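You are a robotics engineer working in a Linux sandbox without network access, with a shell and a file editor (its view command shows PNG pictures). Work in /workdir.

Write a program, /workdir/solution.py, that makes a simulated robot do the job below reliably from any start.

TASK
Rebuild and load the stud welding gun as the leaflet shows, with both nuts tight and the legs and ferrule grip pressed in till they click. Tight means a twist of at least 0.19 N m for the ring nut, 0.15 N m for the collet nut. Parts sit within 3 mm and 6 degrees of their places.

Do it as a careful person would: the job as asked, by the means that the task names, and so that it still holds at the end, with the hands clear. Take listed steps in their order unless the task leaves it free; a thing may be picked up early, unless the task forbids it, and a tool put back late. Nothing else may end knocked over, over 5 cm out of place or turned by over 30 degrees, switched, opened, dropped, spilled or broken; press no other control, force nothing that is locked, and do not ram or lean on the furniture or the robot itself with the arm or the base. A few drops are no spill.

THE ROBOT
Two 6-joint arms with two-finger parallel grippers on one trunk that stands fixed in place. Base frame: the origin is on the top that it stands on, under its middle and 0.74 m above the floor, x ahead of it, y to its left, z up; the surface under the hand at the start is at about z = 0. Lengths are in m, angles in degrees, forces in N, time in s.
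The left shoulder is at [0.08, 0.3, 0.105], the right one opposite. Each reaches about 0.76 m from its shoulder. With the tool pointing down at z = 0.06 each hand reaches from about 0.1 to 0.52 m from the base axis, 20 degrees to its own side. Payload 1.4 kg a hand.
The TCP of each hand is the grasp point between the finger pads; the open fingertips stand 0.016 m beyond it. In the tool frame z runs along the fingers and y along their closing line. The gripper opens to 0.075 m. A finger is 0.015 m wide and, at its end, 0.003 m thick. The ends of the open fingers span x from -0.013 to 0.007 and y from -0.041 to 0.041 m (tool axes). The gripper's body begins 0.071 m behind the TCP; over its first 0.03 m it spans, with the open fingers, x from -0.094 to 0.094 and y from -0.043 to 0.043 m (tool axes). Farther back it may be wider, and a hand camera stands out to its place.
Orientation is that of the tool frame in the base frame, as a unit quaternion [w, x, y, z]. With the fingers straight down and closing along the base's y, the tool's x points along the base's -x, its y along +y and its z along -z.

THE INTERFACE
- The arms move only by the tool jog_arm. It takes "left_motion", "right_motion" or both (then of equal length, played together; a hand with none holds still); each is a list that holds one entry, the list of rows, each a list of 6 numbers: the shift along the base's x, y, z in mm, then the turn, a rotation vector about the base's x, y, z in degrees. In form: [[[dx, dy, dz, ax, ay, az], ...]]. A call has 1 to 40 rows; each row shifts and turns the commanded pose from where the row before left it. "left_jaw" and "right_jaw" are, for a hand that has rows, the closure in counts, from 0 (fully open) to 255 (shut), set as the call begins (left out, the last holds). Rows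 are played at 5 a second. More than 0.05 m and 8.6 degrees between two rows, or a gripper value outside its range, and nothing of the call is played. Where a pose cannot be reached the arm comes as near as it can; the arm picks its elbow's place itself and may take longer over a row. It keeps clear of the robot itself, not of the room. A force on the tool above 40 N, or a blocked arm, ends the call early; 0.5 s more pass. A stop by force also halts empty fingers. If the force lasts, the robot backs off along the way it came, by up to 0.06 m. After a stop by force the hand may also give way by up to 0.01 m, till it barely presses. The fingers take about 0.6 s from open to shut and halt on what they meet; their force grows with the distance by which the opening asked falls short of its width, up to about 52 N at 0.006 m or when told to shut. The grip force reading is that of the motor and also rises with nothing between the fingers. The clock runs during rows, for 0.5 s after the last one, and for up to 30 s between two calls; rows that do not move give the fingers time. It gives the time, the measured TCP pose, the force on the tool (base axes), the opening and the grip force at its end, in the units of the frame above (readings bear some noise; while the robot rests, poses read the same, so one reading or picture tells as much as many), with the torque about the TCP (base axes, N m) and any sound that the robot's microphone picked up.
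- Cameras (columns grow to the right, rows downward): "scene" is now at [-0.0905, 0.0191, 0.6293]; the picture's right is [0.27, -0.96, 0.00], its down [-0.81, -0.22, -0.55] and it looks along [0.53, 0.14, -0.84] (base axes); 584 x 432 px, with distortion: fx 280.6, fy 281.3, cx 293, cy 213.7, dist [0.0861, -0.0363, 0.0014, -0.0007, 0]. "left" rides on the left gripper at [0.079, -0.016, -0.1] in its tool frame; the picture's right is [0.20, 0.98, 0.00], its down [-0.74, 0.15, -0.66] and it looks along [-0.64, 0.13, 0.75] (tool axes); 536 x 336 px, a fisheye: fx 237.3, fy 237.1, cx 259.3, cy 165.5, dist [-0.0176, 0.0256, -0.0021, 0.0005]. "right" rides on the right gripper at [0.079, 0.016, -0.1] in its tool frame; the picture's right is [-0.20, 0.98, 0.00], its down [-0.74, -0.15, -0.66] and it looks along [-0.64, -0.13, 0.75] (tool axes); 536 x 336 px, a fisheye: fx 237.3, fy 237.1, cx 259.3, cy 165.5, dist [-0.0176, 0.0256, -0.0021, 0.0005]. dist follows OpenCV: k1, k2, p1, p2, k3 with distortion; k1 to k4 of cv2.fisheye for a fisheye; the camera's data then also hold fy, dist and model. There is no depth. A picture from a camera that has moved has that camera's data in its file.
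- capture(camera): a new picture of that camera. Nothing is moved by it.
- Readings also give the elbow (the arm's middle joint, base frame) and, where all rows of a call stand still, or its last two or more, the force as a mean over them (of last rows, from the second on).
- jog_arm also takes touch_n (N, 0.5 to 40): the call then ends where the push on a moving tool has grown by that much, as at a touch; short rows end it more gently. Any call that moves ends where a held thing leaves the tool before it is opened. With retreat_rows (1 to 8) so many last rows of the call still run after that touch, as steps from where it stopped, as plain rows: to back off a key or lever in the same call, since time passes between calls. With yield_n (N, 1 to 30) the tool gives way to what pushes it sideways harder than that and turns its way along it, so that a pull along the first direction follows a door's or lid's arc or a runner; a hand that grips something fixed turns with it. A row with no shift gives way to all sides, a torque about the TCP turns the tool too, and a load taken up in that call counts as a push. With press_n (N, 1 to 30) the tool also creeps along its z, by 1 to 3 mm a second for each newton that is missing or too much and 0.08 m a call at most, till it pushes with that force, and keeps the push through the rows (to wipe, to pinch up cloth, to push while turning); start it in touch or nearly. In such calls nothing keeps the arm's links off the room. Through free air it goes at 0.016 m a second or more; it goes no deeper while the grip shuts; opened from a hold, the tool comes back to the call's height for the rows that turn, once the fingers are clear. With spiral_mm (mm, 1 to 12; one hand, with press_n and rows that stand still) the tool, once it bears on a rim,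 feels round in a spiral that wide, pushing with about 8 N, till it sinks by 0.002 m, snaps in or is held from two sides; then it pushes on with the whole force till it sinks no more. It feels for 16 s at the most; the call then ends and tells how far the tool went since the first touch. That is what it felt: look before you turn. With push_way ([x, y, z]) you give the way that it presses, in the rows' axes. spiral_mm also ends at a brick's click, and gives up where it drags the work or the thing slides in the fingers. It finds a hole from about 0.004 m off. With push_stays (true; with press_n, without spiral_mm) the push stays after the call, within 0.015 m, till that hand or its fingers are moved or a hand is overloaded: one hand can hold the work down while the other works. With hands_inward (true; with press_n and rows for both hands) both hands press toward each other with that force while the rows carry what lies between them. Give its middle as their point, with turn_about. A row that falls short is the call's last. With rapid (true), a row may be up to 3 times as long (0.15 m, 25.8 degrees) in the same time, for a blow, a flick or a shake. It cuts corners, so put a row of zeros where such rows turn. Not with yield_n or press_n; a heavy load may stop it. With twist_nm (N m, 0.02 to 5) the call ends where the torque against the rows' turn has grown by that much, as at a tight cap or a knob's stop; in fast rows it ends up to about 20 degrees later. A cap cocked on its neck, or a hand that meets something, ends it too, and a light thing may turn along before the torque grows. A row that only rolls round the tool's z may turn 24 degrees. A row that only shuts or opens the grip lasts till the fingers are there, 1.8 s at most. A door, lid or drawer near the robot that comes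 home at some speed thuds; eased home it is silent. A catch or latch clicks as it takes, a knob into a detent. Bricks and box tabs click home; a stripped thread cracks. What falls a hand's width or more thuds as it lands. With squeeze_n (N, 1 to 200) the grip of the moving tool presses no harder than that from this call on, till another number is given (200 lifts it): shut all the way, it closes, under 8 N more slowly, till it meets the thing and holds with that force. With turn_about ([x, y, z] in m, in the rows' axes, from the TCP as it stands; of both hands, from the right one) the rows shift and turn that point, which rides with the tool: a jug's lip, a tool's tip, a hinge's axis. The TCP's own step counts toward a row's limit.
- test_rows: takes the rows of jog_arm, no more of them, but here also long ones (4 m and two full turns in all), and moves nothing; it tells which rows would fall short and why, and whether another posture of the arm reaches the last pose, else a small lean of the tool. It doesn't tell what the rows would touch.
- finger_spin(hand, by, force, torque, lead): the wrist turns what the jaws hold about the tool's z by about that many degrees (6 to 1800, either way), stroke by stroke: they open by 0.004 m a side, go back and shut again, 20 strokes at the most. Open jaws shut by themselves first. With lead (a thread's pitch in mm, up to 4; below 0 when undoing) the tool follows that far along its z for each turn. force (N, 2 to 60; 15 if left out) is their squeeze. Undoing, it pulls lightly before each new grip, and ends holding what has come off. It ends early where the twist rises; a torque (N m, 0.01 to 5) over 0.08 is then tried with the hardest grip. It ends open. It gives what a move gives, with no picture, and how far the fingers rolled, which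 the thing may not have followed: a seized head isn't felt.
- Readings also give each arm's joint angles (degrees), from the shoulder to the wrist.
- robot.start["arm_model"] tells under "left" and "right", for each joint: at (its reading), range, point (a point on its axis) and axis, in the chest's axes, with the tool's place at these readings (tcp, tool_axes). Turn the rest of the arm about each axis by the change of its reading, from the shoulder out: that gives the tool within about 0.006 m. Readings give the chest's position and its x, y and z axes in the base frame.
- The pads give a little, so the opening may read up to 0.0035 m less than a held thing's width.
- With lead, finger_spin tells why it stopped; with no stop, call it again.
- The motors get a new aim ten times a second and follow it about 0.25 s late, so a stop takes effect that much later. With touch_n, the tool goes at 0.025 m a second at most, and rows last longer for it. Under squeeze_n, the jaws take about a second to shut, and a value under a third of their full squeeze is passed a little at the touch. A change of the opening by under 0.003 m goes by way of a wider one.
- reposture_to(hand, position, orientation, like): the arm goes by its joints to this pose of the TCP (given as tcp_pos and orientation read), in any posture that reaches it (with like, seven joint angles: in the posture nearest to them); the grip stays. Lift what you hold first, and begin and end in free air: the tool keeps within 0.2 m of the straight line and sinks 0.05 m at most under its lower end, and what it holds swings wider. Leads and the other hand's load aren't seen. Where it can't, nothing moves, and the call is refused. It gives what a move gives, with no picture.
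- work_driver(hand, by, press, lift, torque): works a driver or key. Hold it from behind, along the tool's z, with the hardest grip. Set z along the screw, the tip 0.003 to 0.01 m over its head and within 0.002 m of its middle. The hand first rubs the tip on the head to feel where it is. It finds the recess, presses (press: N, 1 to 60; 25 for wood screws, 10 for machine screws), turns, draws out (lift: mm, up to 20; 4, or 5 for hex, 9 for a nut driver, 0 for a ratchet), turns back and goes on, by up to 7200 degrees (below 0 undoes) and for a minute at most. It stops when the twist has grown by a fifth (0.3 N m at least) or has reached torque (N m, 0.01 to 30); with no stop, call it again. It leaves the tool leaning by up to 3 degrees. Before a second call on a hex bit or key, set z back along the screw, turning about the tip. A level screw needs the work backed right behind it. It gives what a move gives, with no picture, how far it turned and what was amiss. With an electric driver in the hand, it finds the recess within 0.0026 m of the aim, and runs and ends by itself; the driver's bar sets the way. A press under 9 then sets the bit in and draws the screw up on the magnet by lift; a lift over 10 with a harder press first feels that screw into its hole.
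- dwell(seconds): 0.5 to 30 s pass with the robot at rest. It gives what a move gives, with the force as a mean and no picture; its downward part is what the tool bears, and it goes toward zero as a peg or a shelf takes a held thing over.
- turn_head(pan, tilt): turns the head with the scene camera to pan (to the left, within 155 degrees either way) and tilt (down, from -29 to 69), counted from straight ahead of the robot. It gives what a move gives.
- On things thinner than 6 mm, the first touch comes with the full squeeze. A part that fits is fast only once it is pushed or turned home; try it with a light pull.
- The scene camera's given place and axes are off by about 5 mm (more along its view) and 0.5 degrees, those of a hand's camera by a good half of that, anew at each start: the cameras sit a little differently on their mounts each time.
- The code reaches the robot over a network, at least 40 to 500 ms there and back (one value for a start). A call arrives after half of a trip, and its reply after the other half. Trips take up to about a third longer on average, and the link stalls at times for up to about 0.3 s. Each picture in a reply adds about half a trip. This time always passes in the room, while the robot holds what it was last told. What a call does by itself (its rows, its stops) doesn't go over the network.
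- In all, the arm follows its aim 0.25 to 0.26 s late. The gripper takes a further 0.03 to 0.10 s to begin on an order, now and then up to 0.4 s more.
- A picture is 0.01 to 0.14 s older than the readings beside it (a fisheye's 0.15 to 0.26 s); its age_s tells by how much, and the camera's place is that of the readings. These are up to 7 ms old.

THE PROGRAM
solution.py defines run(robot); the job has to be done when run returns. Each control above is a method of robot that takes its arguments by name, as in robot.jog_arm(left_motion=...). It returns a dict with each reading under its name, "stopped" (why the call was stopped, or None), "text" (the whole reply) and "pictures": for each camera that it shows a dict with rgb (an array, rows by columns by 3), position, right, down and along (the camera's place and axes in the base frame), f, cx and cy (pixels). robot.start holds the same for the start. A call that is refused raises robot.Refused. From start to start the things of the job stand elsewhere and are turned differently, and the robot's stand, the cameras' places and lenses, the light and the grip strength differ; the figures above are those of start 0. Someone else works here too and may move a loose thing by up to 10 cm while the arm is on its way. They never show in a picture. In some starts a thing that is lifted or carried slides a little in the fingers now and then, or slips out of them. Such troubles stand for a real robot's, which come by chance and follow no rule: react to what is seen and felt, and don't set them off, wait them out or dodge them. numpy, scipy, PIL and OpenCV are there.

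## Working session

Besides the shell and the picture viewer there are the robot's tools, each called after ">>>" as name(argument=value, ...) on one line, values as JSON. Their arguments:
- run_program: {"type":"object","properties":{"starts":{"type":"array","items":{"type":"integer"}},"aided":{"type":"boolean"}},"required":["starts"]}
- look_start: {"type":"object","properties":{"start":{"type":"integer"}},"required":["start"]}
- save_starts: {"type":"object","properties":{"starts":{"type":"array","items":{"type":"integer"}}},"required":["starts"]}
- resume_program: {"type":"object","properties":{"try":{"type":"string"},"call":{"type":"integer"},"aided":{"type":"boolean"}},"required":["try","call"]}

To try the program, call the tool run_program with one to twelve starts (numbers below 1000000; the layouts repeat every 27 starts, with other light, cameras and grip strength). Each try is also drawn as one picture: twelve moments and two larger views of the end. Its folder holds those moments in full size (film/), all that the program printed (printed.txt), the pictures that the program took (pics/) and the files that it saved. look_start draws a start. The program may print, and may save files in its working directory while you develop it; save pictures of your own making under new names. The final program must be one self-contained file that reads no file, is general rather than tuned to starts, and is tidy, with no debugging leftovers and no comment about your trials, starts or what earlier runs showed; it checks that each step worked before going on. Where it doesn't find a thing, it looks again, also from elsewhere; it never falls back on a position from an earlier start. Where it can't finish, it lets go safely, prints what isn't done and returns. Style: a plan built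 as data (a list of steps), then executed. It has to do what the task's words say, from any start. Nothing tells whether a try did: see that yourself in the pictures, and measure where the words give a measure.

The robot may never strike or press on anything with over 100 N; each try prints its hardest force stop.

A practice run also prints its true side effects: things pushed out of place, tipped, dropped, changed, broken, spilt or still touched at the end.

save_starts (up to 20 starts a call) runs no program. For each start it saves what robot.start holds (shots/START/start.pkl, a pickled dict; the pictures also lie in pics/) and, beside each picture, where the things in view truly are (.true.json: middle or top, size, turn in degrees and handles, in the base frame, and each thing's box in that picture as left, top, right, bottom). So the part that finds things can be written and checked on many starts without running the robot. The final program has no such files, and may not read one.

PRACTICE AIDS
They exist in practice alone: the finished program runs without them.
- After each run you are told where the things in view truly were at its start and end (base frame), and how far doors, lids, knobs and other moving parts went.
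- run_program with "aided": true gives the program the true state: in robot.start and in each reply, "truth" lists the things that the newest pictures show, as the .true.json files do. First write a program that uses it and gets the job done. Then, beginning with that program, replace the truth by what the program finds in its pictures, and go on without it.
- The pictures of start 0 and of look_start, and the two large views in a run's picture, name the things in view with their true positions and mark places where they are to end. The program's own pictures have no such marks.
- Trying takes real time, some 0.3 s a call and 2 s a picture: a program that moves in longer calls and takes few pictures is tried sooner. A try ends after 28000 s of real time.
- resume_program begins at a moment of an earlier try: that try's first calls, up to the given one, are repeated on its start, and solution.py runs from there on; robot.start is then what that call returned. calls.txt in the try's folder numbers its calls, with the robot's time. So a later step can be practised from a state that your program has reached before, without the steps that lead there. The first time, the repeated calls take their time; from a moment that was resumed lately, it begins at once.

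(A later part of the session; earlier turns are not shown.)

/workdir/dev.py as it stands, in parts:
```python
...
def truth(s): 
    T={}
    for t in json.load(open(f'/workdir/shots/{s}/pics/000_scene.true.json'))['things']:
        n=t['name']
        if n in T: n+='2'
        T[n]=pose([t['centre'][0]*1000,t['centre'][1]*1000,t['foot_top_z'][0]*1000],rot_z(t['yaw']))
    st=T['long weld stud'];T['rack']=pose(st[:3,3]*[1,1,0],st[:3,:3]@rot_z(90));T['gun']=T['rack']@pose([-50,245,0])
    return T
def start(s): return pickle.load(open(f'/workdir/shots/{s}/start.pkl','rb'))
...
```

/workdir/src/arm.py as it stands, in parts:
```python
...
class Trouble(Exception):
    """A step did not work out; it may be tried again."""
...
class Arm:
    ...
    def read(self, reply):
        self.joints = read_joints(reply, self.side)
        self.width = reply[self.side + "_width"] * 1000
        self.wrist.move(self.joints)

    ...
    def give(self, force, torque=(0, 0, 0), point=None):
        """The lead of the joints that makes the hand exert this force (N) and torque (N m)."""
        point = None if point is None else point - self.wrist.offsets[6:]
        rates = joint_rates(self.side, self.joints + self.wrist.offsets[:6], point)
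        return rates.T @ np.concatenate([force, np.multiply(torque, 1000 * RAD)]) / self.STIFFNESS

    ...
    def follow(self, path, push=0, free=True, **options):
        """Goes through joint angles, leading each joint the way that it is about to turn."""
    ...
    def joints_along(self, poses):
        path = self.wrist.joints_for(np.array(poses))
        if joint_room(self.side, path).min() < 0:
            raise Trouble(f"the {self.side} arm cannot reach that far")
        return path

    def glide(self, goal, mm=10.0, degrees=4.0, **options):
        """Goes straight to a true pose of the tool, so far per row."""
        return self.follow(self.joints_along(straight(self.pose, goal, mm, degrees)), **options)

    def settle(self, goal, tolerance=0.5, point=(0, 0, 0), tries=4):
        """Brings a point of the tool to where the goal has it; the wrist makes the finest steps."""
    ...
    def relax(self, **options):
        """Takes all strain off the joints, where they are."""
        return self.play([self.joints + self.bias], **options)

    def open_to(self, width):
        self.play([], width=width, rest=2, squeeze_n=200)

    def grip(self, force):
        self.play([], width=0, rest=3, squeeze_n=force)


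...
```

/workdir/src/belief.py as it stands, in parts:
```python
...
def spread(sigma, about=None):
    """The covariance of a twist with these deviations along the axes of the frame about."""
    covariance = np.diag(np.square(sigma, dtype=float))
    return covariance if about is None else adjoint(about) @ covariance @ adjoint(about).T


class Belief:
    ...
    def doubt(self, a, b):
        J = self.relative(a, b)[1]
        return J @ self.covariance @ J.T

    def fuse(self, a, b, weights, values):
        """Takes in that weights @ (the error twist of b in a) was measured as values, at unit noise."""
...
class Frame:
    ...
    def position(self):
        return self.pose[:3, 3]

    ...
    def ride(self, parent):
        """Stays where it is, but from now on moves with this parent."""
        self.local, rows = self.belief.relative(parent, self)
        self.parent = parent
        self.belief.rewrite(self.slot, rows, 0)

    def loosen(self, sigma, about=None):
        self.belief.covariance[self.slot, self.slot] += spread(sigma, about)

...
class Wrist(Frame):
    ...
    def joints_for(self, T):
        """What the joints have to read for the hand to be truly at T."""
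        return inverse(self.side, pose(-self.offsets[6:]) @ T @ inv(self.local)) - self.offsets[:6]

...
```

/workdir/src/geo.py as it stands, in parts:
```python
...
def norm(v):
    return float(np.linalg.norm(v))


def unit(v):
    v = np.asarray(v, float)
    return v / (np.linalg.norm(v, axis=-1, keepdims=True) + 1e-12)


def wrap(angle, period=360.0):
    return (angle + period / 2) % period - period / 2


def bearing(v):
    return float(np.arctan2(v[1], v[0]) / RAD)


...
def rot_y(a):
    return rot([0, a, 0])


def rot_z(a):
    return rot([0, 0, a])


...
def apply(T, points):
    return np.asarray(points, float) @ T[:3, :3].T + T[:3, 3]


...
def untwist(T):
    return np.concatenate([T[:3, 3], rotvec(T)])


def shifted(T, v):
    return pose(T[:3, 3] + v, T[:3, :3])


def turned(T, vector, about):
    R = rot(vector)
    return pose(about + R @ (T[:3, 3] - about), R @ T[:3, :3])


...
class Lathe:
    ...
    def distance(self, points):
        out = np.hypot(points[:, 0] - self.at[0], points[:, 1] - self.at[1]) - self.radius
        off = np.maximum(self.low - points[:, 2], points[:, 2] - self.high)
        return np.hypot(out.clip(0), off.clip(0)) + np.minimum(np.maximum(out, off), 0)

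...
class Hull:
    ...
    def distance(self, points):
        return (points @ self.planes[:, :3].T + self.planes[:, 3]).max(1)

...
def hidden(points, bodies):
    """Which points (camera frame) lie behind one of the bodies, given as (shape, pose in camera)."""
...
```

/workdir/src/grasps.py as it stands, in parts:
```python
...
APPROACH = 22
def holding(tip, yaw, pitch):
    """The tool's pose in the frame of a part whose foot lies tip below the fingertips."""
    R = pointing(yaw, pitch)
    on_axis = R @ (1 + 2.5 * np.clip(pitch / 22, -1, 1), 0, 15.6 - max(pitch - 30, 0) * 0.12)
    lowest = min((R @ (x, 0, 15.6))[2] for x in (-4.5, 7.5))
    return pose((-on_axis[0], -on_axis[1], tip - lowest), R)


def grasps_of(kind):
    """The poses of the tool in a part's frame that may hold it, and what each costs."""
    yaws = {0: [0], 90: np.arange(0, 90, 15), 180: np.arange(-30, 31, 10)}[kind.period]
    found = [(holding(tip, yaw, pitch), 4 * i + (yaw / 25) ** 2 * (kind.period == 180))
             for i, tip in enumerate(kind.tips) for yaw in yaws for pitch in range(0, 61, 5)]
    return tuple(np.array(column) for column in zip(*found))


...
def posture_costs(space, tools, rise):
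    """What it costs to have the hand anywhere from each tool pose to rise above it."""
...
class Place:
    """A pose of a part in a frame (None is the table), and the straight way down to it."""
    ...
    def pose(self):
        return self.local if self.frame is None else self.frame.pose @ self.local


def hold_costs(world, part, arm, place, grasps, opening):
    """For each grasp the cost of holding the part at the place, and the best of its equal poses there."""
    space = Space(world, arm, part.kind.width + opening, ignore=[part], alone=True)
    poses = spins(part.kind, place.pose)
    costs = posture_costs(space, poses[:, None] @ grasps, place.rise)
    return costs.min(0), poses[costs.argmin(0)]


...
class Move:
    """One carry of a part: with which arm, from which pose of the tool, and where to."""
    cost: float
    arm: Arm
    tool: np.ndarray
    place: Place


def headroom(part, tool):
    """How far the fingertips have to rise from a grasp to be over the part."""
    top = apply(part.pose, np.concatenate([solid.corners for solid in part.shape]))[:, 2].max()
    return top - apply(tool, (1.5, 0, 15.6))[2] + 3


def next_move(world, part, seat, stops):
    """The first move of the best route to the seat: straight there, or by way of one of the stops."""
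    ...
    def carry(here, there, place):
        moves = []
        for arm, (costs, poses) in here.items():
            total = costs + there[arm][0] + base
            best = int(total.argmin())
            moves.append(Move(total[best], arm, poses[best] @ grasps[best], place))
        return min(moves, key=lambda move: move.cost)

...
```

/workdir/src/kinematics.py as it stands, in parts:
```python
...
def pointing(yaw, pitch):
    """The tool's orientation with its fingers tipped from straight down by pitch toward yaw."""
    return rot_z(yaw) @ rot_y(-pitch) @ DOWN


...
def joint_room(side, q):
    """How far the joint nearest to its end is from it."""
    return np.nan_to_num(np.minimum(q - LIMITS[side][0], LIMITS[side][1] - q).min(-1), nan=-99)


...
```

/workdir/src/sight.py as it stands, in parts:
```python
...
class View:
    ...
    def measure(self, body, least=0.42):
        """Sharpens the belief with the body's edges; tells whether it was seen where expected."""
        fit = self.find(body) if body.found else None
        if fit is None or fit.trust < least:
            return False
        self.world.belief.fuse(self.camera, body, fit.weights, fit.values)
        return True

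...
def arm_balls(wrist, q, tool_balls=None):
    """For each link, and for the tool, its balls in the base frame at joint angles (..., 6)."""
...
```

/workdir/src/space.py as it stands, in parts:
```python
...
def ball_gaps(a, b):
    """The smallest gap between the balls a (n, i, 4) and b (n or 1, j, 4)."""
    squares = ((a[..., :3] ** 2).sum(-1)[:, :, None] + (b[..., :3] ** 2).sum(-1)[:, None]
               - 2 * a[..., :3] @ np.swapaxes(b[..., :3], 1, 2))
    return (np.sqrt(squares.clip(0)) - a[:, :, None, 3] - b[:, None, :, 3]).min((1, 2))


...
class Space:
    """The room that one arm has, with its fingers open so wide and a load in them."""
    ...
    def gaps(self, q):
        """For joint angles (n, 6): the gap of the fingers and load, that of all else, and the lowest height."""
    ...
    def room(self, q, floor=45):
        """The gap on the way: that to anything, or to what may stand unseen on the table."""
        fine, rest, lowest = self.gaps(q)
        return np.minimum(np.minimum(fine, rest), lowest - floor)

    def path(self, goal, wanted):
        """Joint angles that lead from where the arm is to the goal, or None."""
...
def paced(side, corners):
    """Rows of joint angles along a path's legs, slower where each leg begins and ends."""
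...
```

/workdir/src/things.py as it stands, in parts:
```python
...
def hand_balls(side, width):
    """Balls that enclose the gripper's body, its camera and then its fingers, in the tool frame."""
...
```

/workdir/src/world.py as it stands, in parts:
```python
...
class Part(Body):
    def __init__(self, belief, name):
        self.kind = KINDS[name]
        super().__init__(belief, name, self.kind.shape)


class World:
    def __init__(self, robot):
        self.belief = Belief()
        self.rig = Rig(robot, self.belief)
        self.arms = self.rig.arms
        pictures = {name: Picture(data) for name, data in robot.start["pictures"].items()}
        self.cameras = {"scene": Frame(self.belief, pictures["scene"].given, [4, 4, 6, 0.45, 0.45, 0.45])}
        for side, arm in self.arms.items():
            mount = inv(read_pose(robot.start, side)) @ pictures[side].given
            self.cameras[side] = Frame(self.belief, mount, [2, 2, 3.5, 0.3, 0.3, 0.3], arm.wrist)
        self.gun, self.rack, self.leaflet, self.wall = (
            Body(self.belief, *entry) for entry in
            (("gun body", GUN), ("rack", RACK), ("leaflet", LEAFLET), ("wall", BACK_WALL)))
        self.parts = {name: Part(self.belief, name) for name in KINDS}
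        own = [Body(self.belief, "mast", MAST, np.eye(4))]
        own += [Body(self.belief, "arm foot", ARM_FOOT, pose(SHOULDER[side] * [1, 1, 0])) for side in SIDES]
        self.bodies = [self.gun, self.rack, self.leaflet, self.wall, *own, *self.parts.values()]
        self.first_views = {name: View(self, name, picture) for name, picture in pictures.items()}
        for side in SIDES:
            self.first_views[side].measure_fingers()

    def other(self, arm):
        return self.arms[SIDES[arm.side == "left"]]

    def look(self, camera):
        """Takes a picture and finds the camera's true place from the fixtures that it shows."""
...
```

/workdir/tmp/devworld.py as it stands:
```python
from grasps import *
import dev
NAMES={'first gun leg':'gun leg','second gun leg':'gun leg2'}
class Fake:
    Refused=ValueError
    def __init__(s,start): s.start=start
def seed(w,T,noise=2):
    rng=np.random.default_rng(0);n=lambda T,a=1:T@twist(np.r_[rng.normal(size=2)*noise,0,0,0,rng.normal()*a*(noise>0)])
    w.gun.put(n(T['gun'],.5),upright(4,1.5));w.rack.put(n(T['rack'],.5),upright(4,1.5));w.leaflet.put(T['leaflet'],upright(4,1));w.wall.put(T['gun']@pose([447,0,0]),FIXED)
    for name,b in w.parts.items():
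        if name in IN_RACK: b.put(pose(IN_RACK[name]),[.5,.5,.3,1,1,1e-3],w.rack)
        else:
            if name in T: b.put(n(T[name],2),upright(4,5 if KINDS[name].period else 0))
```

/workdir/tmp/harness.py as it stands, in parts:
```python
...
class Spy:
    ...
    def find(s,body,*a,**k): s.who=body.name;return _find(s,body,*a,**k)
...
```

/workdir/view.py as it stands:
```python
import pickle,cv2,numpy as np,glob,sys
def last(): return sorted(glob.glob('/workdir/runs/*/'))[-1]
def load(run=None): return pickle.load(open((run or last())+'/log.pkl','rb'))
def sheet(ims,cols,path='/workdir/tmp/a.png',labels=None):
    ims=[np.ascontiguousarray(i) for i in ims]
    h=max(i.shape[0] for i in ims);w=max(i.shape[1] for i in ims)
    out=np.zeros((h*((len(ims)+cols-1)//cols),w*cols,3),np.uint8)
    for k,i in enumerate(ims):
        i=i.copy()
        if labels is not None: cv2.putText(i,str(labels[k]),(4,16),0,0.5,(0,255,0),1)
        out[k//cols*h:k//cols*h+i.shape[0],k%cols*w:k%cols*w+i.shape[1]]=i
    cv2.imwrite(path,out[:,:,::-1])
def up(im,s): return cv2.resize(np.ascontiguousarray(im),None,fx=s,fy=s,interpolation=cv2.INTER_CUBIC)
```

```bash
cd /workdir; cat > tmp/t.py <<'E'
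from devworld import *
for s,n,at,entry in ((15,'gun piston',(0,0,112),125),(20,'plunge spring',(0,0,114),125)):
    w=World(Fake(dev.start(s)));T=dev.truth(s);seed(w,T,0);b=w.parts[n];print(s,b.position,bearing(b.pose[:,0]),{k:v[:2,3].round() for k,v in T.items() if norm(v[:2,3]-b.position[:2])<130})
    g,_=grasps_of(b.kind);seat=Place(w.gun,pose(at,rot_z(90)),entry-at[2]+10)
    for arm in w.arms.values():
        for pl,o in ((Place(None,b.pose,47),12),(seat,7)):
            print(arm.side,hold_costs(w,b,arm,pl,g,o)[0].reshape(-1,13).min(0).round())
E
./py tmp/t.py
```

```text
15 [0. 0. 0.] 0.0 {}
left [inf inf inf inf inf inf inf inf inf inf inf inf inf]
left [inf  7.  3.  2.  2.  3.  3.  4.  5.  6.  7.  8.  9.]
right [inf inf inf inf inf inf inf inf inf inf inf inf inf]
right [inf inf inf inf inf inf  8.  4.  5.  6.  7.  8.  9.]
20 [452. 144.   0.] 9.0 {'plunge spring': array([452., 144.]), 'gun': array([330., 100.])}
left [inf inf inf inf inf inf inf inf inf inf inf inf inf]
left [17. 10.  8.  8.  8.  8.  9.  9. 10. 11. 12. 13. 15.]
right [inf inf inf inf inf inf inf inf inf inf inf inf inf]
right [inf inf inf inf inf  9.  9.  9. 10. 11. 12. 13. 15.]
```

```bash
cd /workdir; cat > tmp/t.py <<'E'
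from devworld import *
w=World(Fake(dev.start(20)));T=dev.truth(20);seed(w,T,0);b=w.parts['plunge spring'];arm=w.arms['left']
sp=Space(w,arm,29,ignore=[b],alone=True)
print({k:v[:2,3].round() for k,v in T.items()},bearing(T['leaflet'][:,0]))
for yaw in (0,-30,-60,-90,-120):
  for pitch in (0,15,30):
    q=arm.wrist.joints_for(pose(b.position)@holding(12,yaw,pitch))[None]
    g=np.concatenate(arm_balls(arm.wrist,np.nan_to_num(q),sp.tool)[1:],1)[0]
    d={x.name:(x.distance(g[:,:3])-g[:,3]).min() for x in sp.bodies};k=min(d,key=d.get)
    print(yaw,pitch,q[0].round(),np.array(sp.gaps(q)).ravel().round(),k,round(d[k]))
E
./py tmp/t.py
```

```text
{'plunge spring': array([452., 144.]), 'gun piston': array([151., 248.]), 'dust bellows': array([131., 432.]), 'stud collet': array([ 152., -125.]), 'long weld stud': array([ 380., -145.]), 'foot plate': array([ 310., -377.]), 'ceramic ferrule': array([421., -17.]), 'ring nut': array([232., 397.]), 'collet nut': array([340., 329.]), 'gun leg': array([ 380., -195.]), 'gun leg2': array([ 380., -245.]), 'ferrule grip': array([ 185., -270.]), 'leaflet': array([505., 396.]), 'rack': array([ 380., -145.]), 'gun': array([330., 100.])} -99.0
0 0 [-20.  47. -29. -18.   0.  20.] [ -1. -14.  12.] leaflet -14
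0 15 [-22.  31.  -4. -41.   6.  21.] [ -4. -25.  12.] gun body -25
0 30 [-25.  19.  16. -63.  12.  22.] [ -4. -24.  12.] gun body -24
-30 0 [-22.  48. -30. -17.   0.  -8.] [-8. -2. 12.] gun body -8
-30 15 [-22.  31.  -4. -42.  -2.  -8.] [-4. -6. 12.] leaflet -6
-30 30 [-21.  18.  18. -66.  -5.  -8.] [ -2. -16.  12.] leaflet -16
-60 0 [-25.  45. -26. -19.   0. -35.] [-13.  16.  12.] gun body -13
-60 15 [-22.  32.  -5. -38.  -9. -38.] [-6. -5. 12.] gun body -6
-60 30 [-17.  22.  12. -57. -20. -39.] [ -8. -26.  12.] leaflet -26
-90 0 [-27.  40. -18. -22.   0. -63.] [-8. -4. 12.] gun body -8
-90 15 [-21.  34.  -9. -31. -14. -68.] [  2. -12.  12.] leaflet -12
-90 30 [-15.  30.  -1. -37. -29. -73.] [ -4. -40.  12.] leaflet -40
-120 0 [-28.  35.  -9. -26.   0. -92.] [-12. -40.  12.] leaflet -40
-120 15 [-21.  36. -13. -21. -15. -99.] [ -4. -60.  12.] leaflet -60
-120 30 [ -15.   41.  -19.  -14.  -29. -107.] [ -7. -82.  12.] leaflet -82
```

```bash
cd /workdir; ./py - <<'E'
from dev import *
s=start(20);ims=[up(s['pictures']['scene']['rgb'][0:260,100:420],3),up(s['pictures']['left']['rgb'][::-1,::-1],1.8)]
sheet(ims,2)
E
```

```text
(no output)
```

View /workdir/tmp/a.png

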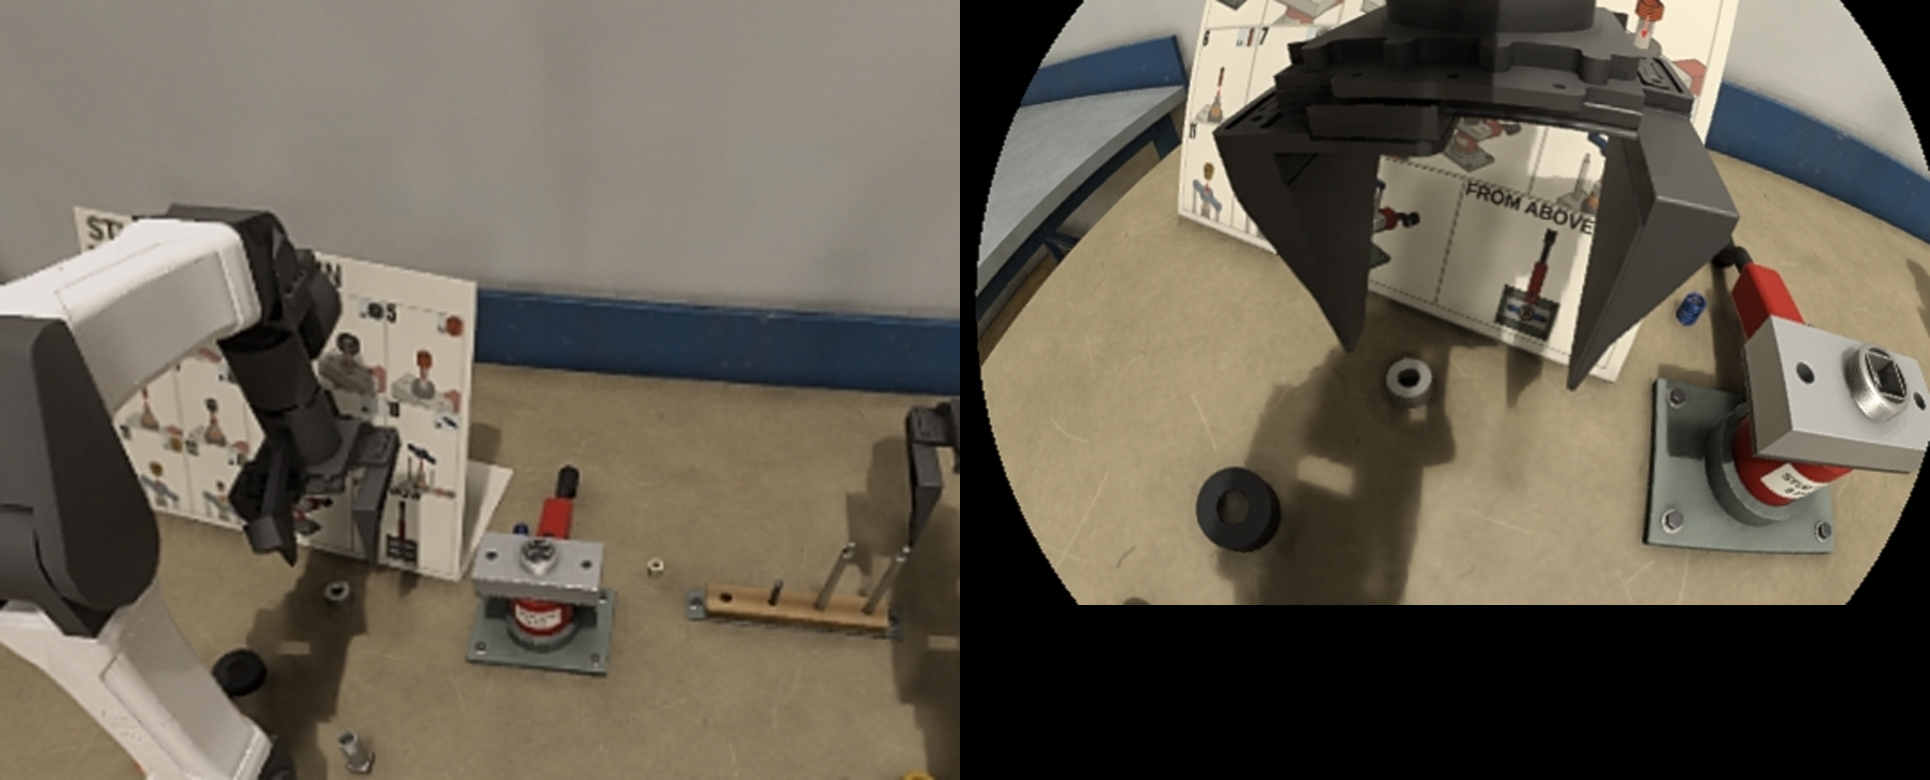

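```bash
cd /workdir; cat > src/handling.py <<'E'
from grasps import *

# ---------------------------------------------------------------- getting there and looking

SIGHT_LINE = rot_y(-27) @ UP


def travel(world, arm, goal, width=None):
    """Takes the arm, with its load, clear of everything to a true pose of the tool."""
    q = arm.joints_along([goal])[0]
    load = None if arm.load is None else (arm.load, arm.load.local)
    space = Space(world, arm, max(arm.width, width or 0), load)
    unsure = np.sqrt(np.trace(world.belief.doubt(None, arm.wrist)[:3, :3]))
    way = space.path(q, 22 + unsure) or space.path(q, 10 + unsure / 2)
    if way is None:
        raise Trouble(f"no free way for the {arm.side} arm")
    options = {} if width is None else dict(width=width, squeeze_n=200)
    if not arm.follow(paced(arm.side, way), **options):
        raise Trouble(f"the {arm.side} arm was stopped on its way")


def swept(arm, tools):
    """Balls that enclose the arm at all these poses of the tool."""
    q = np.nan_to_num(arm.wrist.joints_for(np.array(tools)))
    return np.concatenate(arm_balls(arm.wrist, q, hand_balls(arm.side, 40)[:25]), 1).reshape(1, -1, 4)


def viewpoints(world, arm, target, pitches, distances):
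    """Poses of the tool whose camera has the target just clear of the fingertips, and their costs."""
    mount = world.cameras[arm.side].local[:3, 3]
    turns = [pointing(yaw, pitch) for yaw in range(0, 360, 12) for pitch in pitches]
    tools = np.array([pose(target - R @ (far * SIGHT_LINE + mount), R) for R in turns for far in distances])
    space = Space(world, arm, arm.FULL_WIDTH, alone=True)
    costs = posture_costs(space, tools, 0)
    tools, costs = tools[np.isfinite(costs)], costs[np.isfinite(costs)]
    q = arm.wrist.joints_for(tools)
    eyes = tools[:, :3, :3] @ mount + tools[:, :3, 3]
    screens = [(body.shape, shifted(body.pose, -target)) for body in world.fixtures if body.found]
    costs += 30 * hidden(eyes - target, screens) + np.abs(q - arm.joints).max(1) / 40
    return tools, costs + (30 - space.room(q)).clip(0) / 2


def stand_by(world, arm, busy):
    """Puts the arm where its camera sees the gun from the side, clear of the other hand's poses busy."""
    tools, costs = viewpoints(world, arm, apply(world.gun.pose, 165 * UP), (10, 25, 40), (270, 330, 400))
    gaps = ball_gaps(swept(arm, tools).reshape(len(tools), -1, 4), swept(world.other(arm), busy))
    sight = unit((world.gun.position - tools[:, :3, 3]) * [1, 1, 0])
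    costs += (70 - gaps).clip(0) / 2 + 8 * (sight @ np.cross(busy[-1][:3, 1], UP)) ** 2
    costs += np.linalg.norm(tools[:, :2, 3] - world.gun.position[:2], axis=1) / 40
    best = tools[costs.argmin()]
    if norm(best[:3, 3] - arm.pose[:3, 3]) > 15:
        travel(world, arm, best, arm.FULL_WIDTH)


# ---------------------------------------------------------------- taking and leaving parts


def contact(part):
    """In the frame of a held part: the middle of the pads, with z up the part and y across the pads."""
    tool = inv(part.local)
    across = unit(tool[:3, 1] * [1, 1, 0])
    height = np.clip(apply(tool, (1.5, 0, 10))[2], 0, part.kind.height)
    return pose(height * UP, np.column_stack([np.cross(across, UP), across, UP]))


def centre_in_fingers(part):
    """Takes in that flat pads hold a round part midway between them, with its axis along their faces."""
    at, axis = apply(part.local, contact(part)[:3, 3]), part.local[:3, 2]
    centred = shifted(turned(part.local, np.cross(axis, axis * [1, 0, 1]) / RAD, at), [0, -at[1], 0])
    part.tie(part.parent, centred, [1e3, 0.15, 1e3, 0.3, 1e3, 1e3], contact(part))


def check_width(arm, part):
    if not -4 < arm.width - part.kind.width < 2.5:
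        raise Trouble(f"the {part.name} is not between the fingers")


def close_on(arm, part, force):
    arm.grip(force)
    check_width(arm, part)
    part.ride(arm.wrist)
    arm.load = part
    part.loosen([0.4, 3, 0.4, 2, 1.0, 1.5], contact(part))
    centre_in_fingers(part)


def check_hold(view, part):
    """Measures a held part, allowing for its having slid in the fingers."""
    belief, slid = view.world.belief, spread([2.5, 0.05, 2.5, 0.1, 6, 3], contact(part))
    fit = view.find(part, slid)
    if fit is None or fit.trust < 0.4:
        raise Trouble(f"the {part.name} is not seen in the fingers")
    expected = fit.weights @ belief.doubt(view.camera, part) @ fit.weights.T + np.eye(6)
    if fit.values @ np.linalg.solve(expected, fit.values) > 20:
        part.loosen([2.5, 0.05, 2.5, 0.1, 6, 3], contact(part))
    belief.fuse(view.camera, part, fit.weights, fit.values)


def take(world, part, move):
    arm, grasp = move.arm, inv(part.pose) @ move.tool
    clear = headroom(part, move.tool)

    def over(height):
        return shifted(part.pose @ grasp, height * UP)

    travel(world, arm, over(clear + APPROACH), part.kind.width + 12)
    if not world.look(arm.side).measure(part):
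        raise Trouble(f"the {part.name} is not where it was")
    far_off = norm(over(0)[:2, 3] - arm.pose[:2, 3]) > 4
    arm.glide(over(clear + 4), 6)
    if far_off:
        world.look(arm.side).measure(part)
    arm.settle(over(clear + 4), 1.8, tries=2)
    arm.glide(over(1), 4)
    world.look(arm.side).measure(part)
    arm.settle(over(0), 0.8, tries=3)
    close_on(arm, part, part.kind.squeeze)
    arm.glide(shifted(arm.pose, 30 * UP), 5)
    check_width(arm, part)
    check_hold(world.look(arm.side), part)


def let_go(arm, part, support):
    arm.relax()
    part.ride(support)
    arm.load = None
    arm.open_to(part.kind.width + 7)


def back_off(arm, distance):
    """Draws the open fingers away in their own plane, as steeply as the arm can."""
    back = np.cross(UP, arm.pose[:3, 1])
    for slope in np.arange(0, 80, 15) * RAD:
        goal = shifted(arm.pose, distance * (np.cos(slope) * UP + np.sin(slope) * back))
        if joint_room(arm.side, arm.wrist.joints_for(goal)) > 1:
            break
    arm.glide(goal, 6)
E
cat > src/fitting.py <<'E'
from handling import *

# ---------------------------------------------------------------- fitting a part into the gun


@dataclass
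class Fitting:
    """A part goes down to rest (mm over the table) at (0, y) of the gun.

    At each gate, a height of its foot, it has to enter or go over the parts named there, or the gun's body.
    """
    name: str
    rest: float
    gates: dict
    y: float = 0
    yaw: float = 0
    click: bool = False
    drop: float = 0

    @property
    def entry(self):
        return max(self.gates)

    def place(self, world):
        height = self.rest + self.drop
        return Place(world.gun, pose((0, self.y, height), rot_z(self.yaw)), self.entry - height + 12)

    def do(self, world):
        part = world.parts[self.name]
        place = self.place(world)
        move = next_move(world, part, place, lambda: [])
        stand_by(world, world.other(move.arm), [move.tool, move.end])
        take(world, part, move)
        Insertion(world, part, self).run()


class Insertion:
    """Guides a held part through its gates, watched by the cameras of both hands."""

    def __init__(self, world, part, fitting):
        self.world, self.part, self.fitting = world, part, fitting
        self.arm = world.arms[part.parent.side]
        costs, poses = hold_costs(world, part, self.arm, fitting.place(world), inv(part.local)[None], 7)
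        if not np.isfinite(costs[0]):
            raise Trouble(f"the {part.name} cannot be brought to its place as it is held")
        self.yaw = bearing((inv(world.gun.pose) @ poses[0])[:, 0])
        self.hosts = self.hosts_at(fitting.entry)

    def hosts_at(self, gate):
        return [self.world.parts[name] for name in self.fitting.gates[gate]]

    @property
    def height(self):
        return apply(inv(self.world.gun.pose), self.part.position)[2]

    def tool(self, height, aside=(0, 0, 0), spin=0.0):
        """The tool's pose that puts the part's foot so high on the axis of its hosts."""
        gun = self.world.gun.pose
        axes = [inv(gun) @ host.pose for host in self.hosts] or [pose((0, self.fitting.y, 0))]
        points = np.array([T[:3, 3] + T[:3, 2] * (height - T[2, 3]) / T[2, 2] for T in axes])
        yaw = self.yaw + spin + (wrap(bearing(points[0] - points[1]) - self.yaw, 180) if len(points) == 2 else 0)
        return gun @ pose(points.mean(0) + aside, rot_z(yaw)) @ inv(self.part.local)

    def inspect(self, cameras):
        check_width(self.arm, self.part)
        for side in cameras:
            view = self.world.look(side)
            if side == self.arm.side:
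                check_hold(view, self.part)
            else:
                view.measure(self.part)
            for host in self.hosts:
                view.measure(host)

    def lower(self, height, force=0.0, mm=2.0):
        push = self.arm.give(-force * UP, point=self.part.position)
        self.arm.glide(self.tool(height), mm, push=push, free=False)

    def line_up(self, gate):
        self.arm.settle(self.tool(gate + 3.5), 0.45, self.part.local[:3, 3], tries=3)

    def enter(self, gate):
        both = self.arm.side, self.world.other(self.arm).side
        self.hosts = self.hosts_at(gate)
        for attempt in range(5):
            if self.height > gate + 12:
                self.lower(gate + 4, mm=4)
            self.lower(gate - 5)
            print("   gate", gate, attempt, "height %.1f" % self.height, self.miss())
            if self.height < gate - 2:
                return
            self.inspect(both)
            print("   stuck", "height %.1f" % self.height, self.miss())
            self.lower(gate + 4)
            self.line_up(gate)
        raise Trouble(f"the {self.part.name} does not go in")

    def miss(self):
        return untwist(inv(self.tool(self.height) @ self.part.local) @ self.part.pose)

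    def press_home(self):
        heard = len(self.world.rig.heard)
        for force in (3, 6, 10, 15, 20):
            self.lower(self.fitting.rest - 1, force)
            if len(self.world.rig.heard) > heard:
                return
        raise Trouble(f"the {self.part.name} did not click")

    def run(self):
        world, arm, part, fitting = self.world, self.arm, self.part, self.fitting
        both = arm.side, world.other(arm).side
        travel(world, arm, self.tool(fitting.entry + 12))
        part.loosen([0.4, 0.05, 0.4, 0.1, 1, 0.7], contact(part))
        for host in self.hosts:
            host.sway()
        self.inspect(both)
        print("   hover", "height %.1f" % self.height, self.miss())
        arm.glide(self.tool(fitting.entry + 4), 3)
        self.inspect(both)
        print("   hover", "height %.1f" % self.height, self.miss())
        self.line_up(fitting.entry)
        print("   lined", "height %.1f" % self.height, self.miss())
        for gate in sorted(fitting.gates, reverse=True):
            self.enter(gate)
        goal = fitting.rest + fitting.drop
        self.lower(goal, 0 if fitting.drop else 2, mm=3)
        print("   down", "height %.1f" % self.height, self.miss())
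        if fitting.click:
            self.press_home()
        clear = headroom(part, arm.pose)
        let_go(arm, part, world.gun)
        back_off(arm, max(clear + 5, 25))
        part.seat_at(pose((0, fitting.y, fitting.rest), rot_z(self.yaw)), world.gun)
E
python3 - <<'E'
import re
p='/workdir/src/world.py';s=open(p).read()
s=s.replace('''        super().__init__(belief, name, self.kind.shape)
''','''        super().__init__(belief, name, self.kind.shape)
        self.seat = None

    def seat_at(self, T, gun):
        self.seat = T
        self.put(T, FIXED, gun)

    def sway(self):
        """Allows for the play that a fitted part has."""
        self.put(self.seat, [0.7, 0.7, 0.3, 0.8, 0.8, 1], self.parent)
''')
s=s.replace('''        self.bodies = [self.gun, self.rack, self.leaflet, self.wall, *own, *self.parts.values()]
''','''        self.fixtures = [self.gun, self.rack, self.leaflet, self.wall, *own]
        self.bodies = [*self.fixtures, *self.parts.values()]
''')
open(p,'w').write(s)
p='/workdir/src/grasps.py';s=open(p).read()
s=s.replace('''    """One carry of a part: with which arm, from which pose of the tool, and where to."""
    cost: float
    arm: Arm
    tool: np.ndarray
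''','''    """One carry of a part: with which arm, from which pose of the tool to which, and to what place."""
    cost: float
    arm: Arm
    tool: np.ndarray
    end: np.ndarray
''')
s=s.replace("Move(total[best], arm, poses[best] @ grasps[best], place))","Move(total[best], arm, poses[best] @ grasps[best], there[arm][1][best] @ grasps[best], place))")
open(p,'w').write(s)
E
sed -n 1,60p runs/020_start14/printed.txt | cut -c1-200; grep -n "told\|seen\|lowered" runs/021_start14/printed.txt | cut -c1-220 | head -30
```

```text
 left [([0.33, 0.1, 0.166], [0.158, 0.174], 0, 71.0)]
[(np.int64(40), np.float64(12.1)), (np.int64(35), np.float64(12.4)), (np.int64(45), np.float64(13.2)), (np.int64(50), np.float64(14.9)), (np.int64(55), np.float64(17.8))]
long weld stud right 40 -23.994022618430584 55.948407030146775
 taken 6.7 [([0.379, -0.146, 0.066], [0.041, 0.091], 1, -90.0)]
 hover [ -0.37  -4.57 206.51   0.14  -1.04  79.57] [0.92 0.48 0.65 0.37 0.64 0.35] [([0.33, 0.097, 0.231], [0.206, 0.256], 1, -11.0)]
 settle False
 hover [ -0.68   0.15 193.48  -0.47   0.25  79.79] [0.77 0.35 0.5  0.34 0.58 0.34] [([0.33, 0.103, 0.217], [0.192, 0.243], 1, -11.0)]
 settle True
 hover [ -0.44   0.16 195.04  -0.53   0.24  79.69] [0.72 0.32 0.45 0.32 0.55 0.33] [([0.331, 0.102, 0.219], [0.194, 0.245], 1, -11.0)]
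 lowered to 186 0 [ -0.65   0.41 186.46  -0.5    0.17  79.74] F [2.9, 3.1, 2.0] [-13.74 -21.73 -22.74   8.2   -5.32   0.06]
   seen [ -0.63   0.31 186.19  -0.53   0.24  79.69] [([0.331, 0.102, 0.21], [0.185, 0.236], 1, -11.0)]
 lowered to 180 0 [ -0.71   0.05 180.79  -0.46   0.09  79.69] F [1.1, 3.4, 1.4] [-10.65 -17.19 -17.47   6.44  -4.15   0.09]
   seen [ -0.82   0.02 180.67  -0.48   0.11  79.63] [([0.33, 0.102, 0.205], [0.18, 0.23], 1, -11.0)]
 lowered to 175 0 [ -0.92  -0.62 175.12  -0.47   0.18  79.61] F [1.8, 1.9, 1.8] [ -8.11 -12.97 -12.7    4.82  -3.15   0.06]
   seen [ -1.05  -0.39 175.19  -0.47   0.17  79.61] [([0.33, 0.102, 0.199], [0.174, 0.225], 1, -11.0)]
 lowered to 170 0 [ -0.6   -0.15 173.89  -0.27  -0.43  79.59] F [0.6, 2.3, 3.0] [ -7.28 -11.38 -12.25   4.34  -2.9    0.03]
   seen [ -0.82  -0.09 173.82  -0.28  -0.4   79.57] [([0.33, 0.102, 0.198], [0.173, 0.223], 1, -11.0)]
 lowered to 166 0 [ -0.38   0.84 173.62  -0.21  -1.11  79.55] F [0.4, 2.4, 2.7] [ -6.62 -11.2  -12.87   4.34  -2.78   0.09]
   seen [ -0.22   0.69 173.72  -0.25  -1.09  79.49] [([0.331, 0.102, 0.198], [0.173, 0.224], 1, -11.0)]
 lowered to 163 0 [  0.78   1.55 172.95  -0.06  -1.37  79.46] F [0.7, 0.6, 5.9] [ -5.16  -9.37 -15.6    4.21  -2.56   0.11]
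   seen [  0.74   1.79 173.28  -0.06  -1.41  79.44] [([0.331, 0.103, 0.198], [0.173, 0.224], 1, -11.0)]
 lowered to 160 0 [  0.84   2.59 173.08   0.23  -2.01  79.5 ] F [-0.6, 0.0, 5.4] [ -3.45  -5.41 -12.85   2.86  -1.89   0.01]
   seen [  1.     2.49 173.39   0.19  -2.1   79.44] [([0.331, 0.103, 0.198], [0.173, 0.224], 1, -11.0)]
 left [([0.33, 0.101, 0.198], [0.173, 0.223], 0, -11.0)]
== checkpoint stud call 465 t 745.9
[(np.int64(40), np.float64(12.1)), (np.int64(45), np.float64(13.8)), (np.int64(50), np.float64(15.4)), (np.int64(55), np.float64(17.7))]
first gun leg right 40 -1.674703339271467 28.794179425854814
 taken 8.9 [([0.377, -0.197, 0.098], [0.039, 0.157], 1, -90.0), ([0.38, -0.245, 0.063], [0.004, 0.122], 0, -90.0)]
 hover [ -5.68  42.7  117.01  -1.09   1.76  30.66] [0.45 0.26 0.35 0.2  0.39 0.35] [([0.326, 0.145, 0.175], [0.116, 0.234], 2, -59.0), ([0.38, -0.245, 0.063], [0.004, 0.122], 0, -90.0)]
 settle True
 hover [ -0.53  45.18 117.72  -0.57  -0.02  30.89] [0.37 0.19 0.28 0.18 0.36 0.34] [([0.331, 0.146, 0.175], [0.116, 0.234], 1, -59.0), ([0.38, -0.245, 0.063], [0.004, 0.122], 0, -90.0)]
 settle False
 hover [ -0.57  45.28 114.85  -0.63   0.35  30.84] [0.33 0.18 0.25 0.17 0.34 0.34] [([0.33, 0.146, 0.173], [0.114, 0.232], 1, -59.0), ([0.38, -0.245, 0.063], [0.004, 0.122], 0, -90.0)]
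 lowered to 108 0 [ -0.43  46.47 114.74   0.16  -0.34  30.91] F [0.9, 3.6, 3.0] [-15.78 -41.59 -35.56  15.55  -9.35   3.71]
   seen [ -0.52  46.04 115.02   0.05  -0.18  30.87] [([0.33, 0.146, 0.173], [0.114, 0.232], 0, -59.0), ([0.38, -0.245, 0.063], [0.004, 0.122], 0, -90.0)]
 lowered to 104 0 [ -0.66  46.28 103.18  -0.07  -0.07  30.91] F [1.8, 4.7, 2.4] [ 1.58  3.59  4.19 -1.45  0.96 -0.32]
   seen [ -0.83  46.14 102.81  -0.09   0.04  30.91] [([0.33, 0.147, 0.16], [0.101, 0.219], 0, -59.0), ([0.38, -0.245, 0.063], [0.004, 0.122], 0, -90.0)]
 lowered to 100 0 [ -0.79  45.54 101.76  -0.17  -0.05  30.95] F [1.7, 3.2, 0.8] [ -5.21 -14.18 -10.63   5.17  -3.08   1.29]
   seen [ -0.73  45.42 101.76  -0.17   0.03  30.92] [([0.33, 0.146, 0.16], [0.101, 0.218], 0, -59.0), ([0.38, -0.245, 0.063], [0.004, 0.122], 0, -90.0)]
 lowered to 96 0 [-0.95 45.63 95.74 -0.23  0.05 30.97] F [1.7, 2.6, 1.1] [-2.71 -7.49 -4.62  2.66 -1.51  0.66]
   seen [-0.91 45.44 95.7  -0.19  0.11 30.94] [([0.33, 0.146, 0.153], [0.094, 0.212], 0, -59.0), ([0.38, -0.245, 0.063], [0.004, 0.122], 0, -90.0)]
 lowered to 92 0 [-1.04 46.14 92.79  0.05 -0.07 30.99] F [0.9, 4.0, 1.2] [-0.25 -0.94  0.01  0.26 -0.18  0.07]
   seen [-0.93 45.75 92.66 -0.   -0.03 30.92] [([0.33, 0.146, 0.15], [0.091, 0.209], 1, -59.0), ([0.38, -0.245, 0.063], [0.004, 0.122], 0, -90.0)]
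== checkpoint leg_down call 498 t 794.3
  ! 499 pictures  {'heard': 'snap'}
 lowered to 91.66309700531674 8 [-3.03 45.22 88.42 -0.45  0.64 31.15] F [-1.0, -3.2, 5.6] [ 3.33  7.89 -2.77 -2.84  1.54 -0.66]
   seen [-3.03 45.24 88.42 -0.44  0.66 31.13] [([0.33, 0.146, 0.149], [0.09, 0.208], 0, -59.0), ([0.38, -0.245, 0.063], [0.004, 0.122], 0, -90.0)]
[]
 lowered to 87.41690297407578 12 [-2.94 45.93 87.2   0.07  0.49 31.29] F [1.2, 2.5, 10.5] [ -2.46  -8.07 -17.06   2.87  -1.67   0.71]
   seen [-2.94 45.94 87.2   0.07  0.53 31.27] [([0.33, 0.146, 0.149], [0.09, 0.208], 0, -59.0), ([0.38, -0.245, 0.063], [0.004, 0.122], 0, -90.0)]
[]
 lowered to 86.19744970902934 16 [-4.52 45.1  84.95  0.02  0.53 31.6 ] F [-1.2, -4.0, 10.1] [  2.93   6.68 -10.69  -2.5    1.33  -0.55]
   seen [-4.52 45.09 84.94  0.01  0.58 31.58] [([0.33, 0.146, 0.149], [0.09, 0.208], 0, -59.0), ([0.38, -0.245, 0.063], [0.004, 0.122], 0, -90.0)]
[]
 lowered to 83.94370094265047 20 [-4.51 43.26 80.96 -0.28  1.01 31.72] F [-1.7, -1.4, 20.8] [  3.22   5.26 -18.53  -1.76   0.93  -0.33]
   seen [-4.51 43.25 80.96 -0.29  1.04 31.7 ] [([0.33, 0.146, 0.149], [0.09, 0.208], 0, -59.0), ([0.38, -0.245, 0.063], [0.004, 0.122], 0, -90.0)]
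[]
 lowered to 79.95664286464799 24 [-6.47 45.07 80.14  0.01  0.66 32.29] F [-1.7, 0.6, 23.4] [  1.35   2.02 -22.59  -0.67   0.27  -0.14]
   seen [-6.47 45.05 80.15 -0.    0.68 32.28] [([0.33, 0.146, 0.149], [0.09, 0.208], 0, -59.0), ([0.38, -0.245, 0.063], [0.004, 0.122], 0, -90.0)]
[]
1: lowered to 89.5 0 [  1.41  47.58 111.61   1.45  -1.9   30.99] F [0.1, 0.3, 6.3] [ -0.8   -4.17 -12.34   2.39  -1.78   0.6 ]
2: lowered to 89.5 2 [ 1.06 46.21 89.1  -0.03 -0.26 30.93] F [-1.0, -1.3, 0.6] [ 4.67 10.66  3.83 -3.72  2.35 -0.93]
3: lowered to 89.5 4 [-0.9  47.29 88.74 -0.14 -0.05 31.19] F [-0.5, -1.7, 0.3] [ 4.13 11.68  3.69 -4.2   2.36 -1.11]
5: lowered to 89.5 6 [-0.4  44.73 87.91 -0.23  0.27 31.15] F [0.8, 2.8, 4.1] [ 1.03  0.85 -3.15 -0.55  0.56 -0.05]
17: lowered to 108 0 [  0.14 -46.73 107.14  -0.46   0.18  52.58] F [3.0, 2.6, 2.0] [-12.79 -16.84 -16.62   6.69  -4.81  -0.21]
18:   seen [ -0.86 -46.39 106.7   -0.53   0.33  52.69] [([0.33, 0.146, 0.149], [0.09, 0.208], 0, -58.0), ([0.329, 0.055, 0.164], [0.105, 0.223], 1, -37.0)]
19: lowered to 104 0 [ -1.05 -46.66 102.9   -0.55   0.17  52.72] F [2.2, 2.7, 1.9] [ -8.99 -12.33 -11.44   4.85  -3.42  -0.16]
20:   seen [ -0.75 -46.73 102.64  -0.68   0.17  52.7 ] [([0.33, 0.146, 0.149], [0.09, 0.208], 0, -58.0), ([0.329, 0.054, 0.16], [0.101, 0.219], 1, -37.0)]
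21: lowered to 100 0 [ -0.47 -47.25  98.92  -0.49   0.1   52.61] F [1.3, 2.6, 0.6] [-5.36 -8.23 -6.81  3.21 -2.02 -0.05]
22:   seen [ -0.69 -46.8   99.02  -0.54   0.1   52.66] [([0.33, 0.146, 0.149], [0.09, 0.208], 0, -58.0), ([0.329, 0.054, 0.157], [0.098, 0.216], 1, -37.0)]
23: lowered to 94 0 [ -0.82 -46.19  92.75  -0.59   0.21  52.73] F [2.9, 2.1, 1.5] [-11.45 -15.78 -14.03   6.21  -4.3   -0.21]
24:   seen [ -0.67 -46.52  92.52  -0.67   0.26  52.69] [([0.33, 0.146, 0.149], [0.09, 0.208], 0, -58.0), ([0.329, 0.054, 0.151], [0.092, 0.21], 1, -37.0)]
25: lowered to 91 0 [ -0.42 -46.75  91.9   -0.58   0.07  52.65] F [1.9, 3.6, 2.3] [-13.08 -18.41 -17.33   7.33  -5.    -0.21]
26:   seen [ -0.49 -46.51  91.98  -0.59   0.1   52.66] [([0.33, 0.146, 0.149], [0.09, 0.208], 0, -58.0), ([0.329, 0.054, 0.15], [0.091, 0.209], 1, -37.0)]
27: lowered to 90.97929516736818 0 [ -0.84 -46.2   91.95  -0.53   0.06  52.71] F [2.6, 2.2, 2.0] [-13.38 -18.72 -17.66   7.46  -5.11  -0.24]
29: lowered to 90.97929516736818 2 [ -0.09 -46.04  90.27  -0.11   0.    52.69] F [1.3, 0.2, 1.0] [-4.82 -6.65 -7.19  2.56 -1.78 -0.08]
41: lowered to 215 0 [ -1.75  -2.63 209.68  -0.27   1.57  89.95] F [1.6, 3.6, 2.1] [-10.45 -15.28 -15.12   5.34  -3.13  -0.52]
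42:   seen [ -2.01  -2.87 209.2   -0.37   1.51  89.84] [([0.328, 0.099, 0.214], [0.207, 0.221], 2, 87.0)]
43: lowered to 210 0 [ -2.33  -1.5  207.4    0.25   1.15  90.28] F [1.9, 2.6, 2.8] [-13.57 -17.7  -18.96   6.3   -4.02  -0.78]
44:   seen [ -2.26  -1.44 207.27   0.18   0.91  90.23] [([0.328, 0.1, 0.212], [0.205, 0.219], 2, 87.0)]
45: lowered to 205 0 [ -2.27  -1.29 206.92   0.23   0.39  90.14] F [1.3, 2.5, 3.7] [-14.05 -18.12 -20.92   6.59  -4.25  -0.88]
46:   seen [ -2.17  -1.19 207.     0.2    0.34  90.13] [([0.328, 0.1, 0.212], [0.205, 0.219], 2, 87.0)]
47: lowered to 200 0 [ -1.72  -1.06 205.05   0.32  -0.11  90.1 ] F [1.9, 3.2, 5.5] [-15.71 -20.22 -23.99   7.42  -4.78  -0.97]
48:   seen [ -1.85  -0.88 205.23   0.3   -0.15  90.12] [([0.328, 0.1, 0.211], [0.201, 0.22], 4, 87.0)]
49: lowered to 195 0 [ -1.76  -0.67 204.63   0.47  -0.88  90.25] F [0.6, 1.9, 4.4] [-14.81 -18.82 -23.89   7.1   -4.56  -0.97]
50:   seen [ -1.79  -0.65 204.8    0.42  -0.87  90.22] [([0.328, 0.1, 0.21], [0.201, 0.22], 4, 87.0)]
51: lowered to 192 0 [ -2.04  -0.35 203.66   0.49  -1.29  90.27] F [-0.8, 0.2, 4.5] [ -8.96 -11.57 -18.1    4.73  -2.96  -0.64]
52:   seen [ -1.89  -0.22 204.06   0.44  -1.35  90.26] [([0.328, 0.101, 0.21], [0.2, 0.22], 5, 87.0)]
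53: lowered to 189 0 [ -1.67   0.33 201.44   0.53  -1.43  90.39] F [-0.7, -1.0, 6.5] [ -9.67 -12.71 -20.44   5.26  -3.23  -0.73]
54:   seen [ -1.84   0.28 201.53   0.5   -1.42  90.39] [([0.328, 0.101, 0.207], [0.194, 0.221], 8, 87.0)]
```

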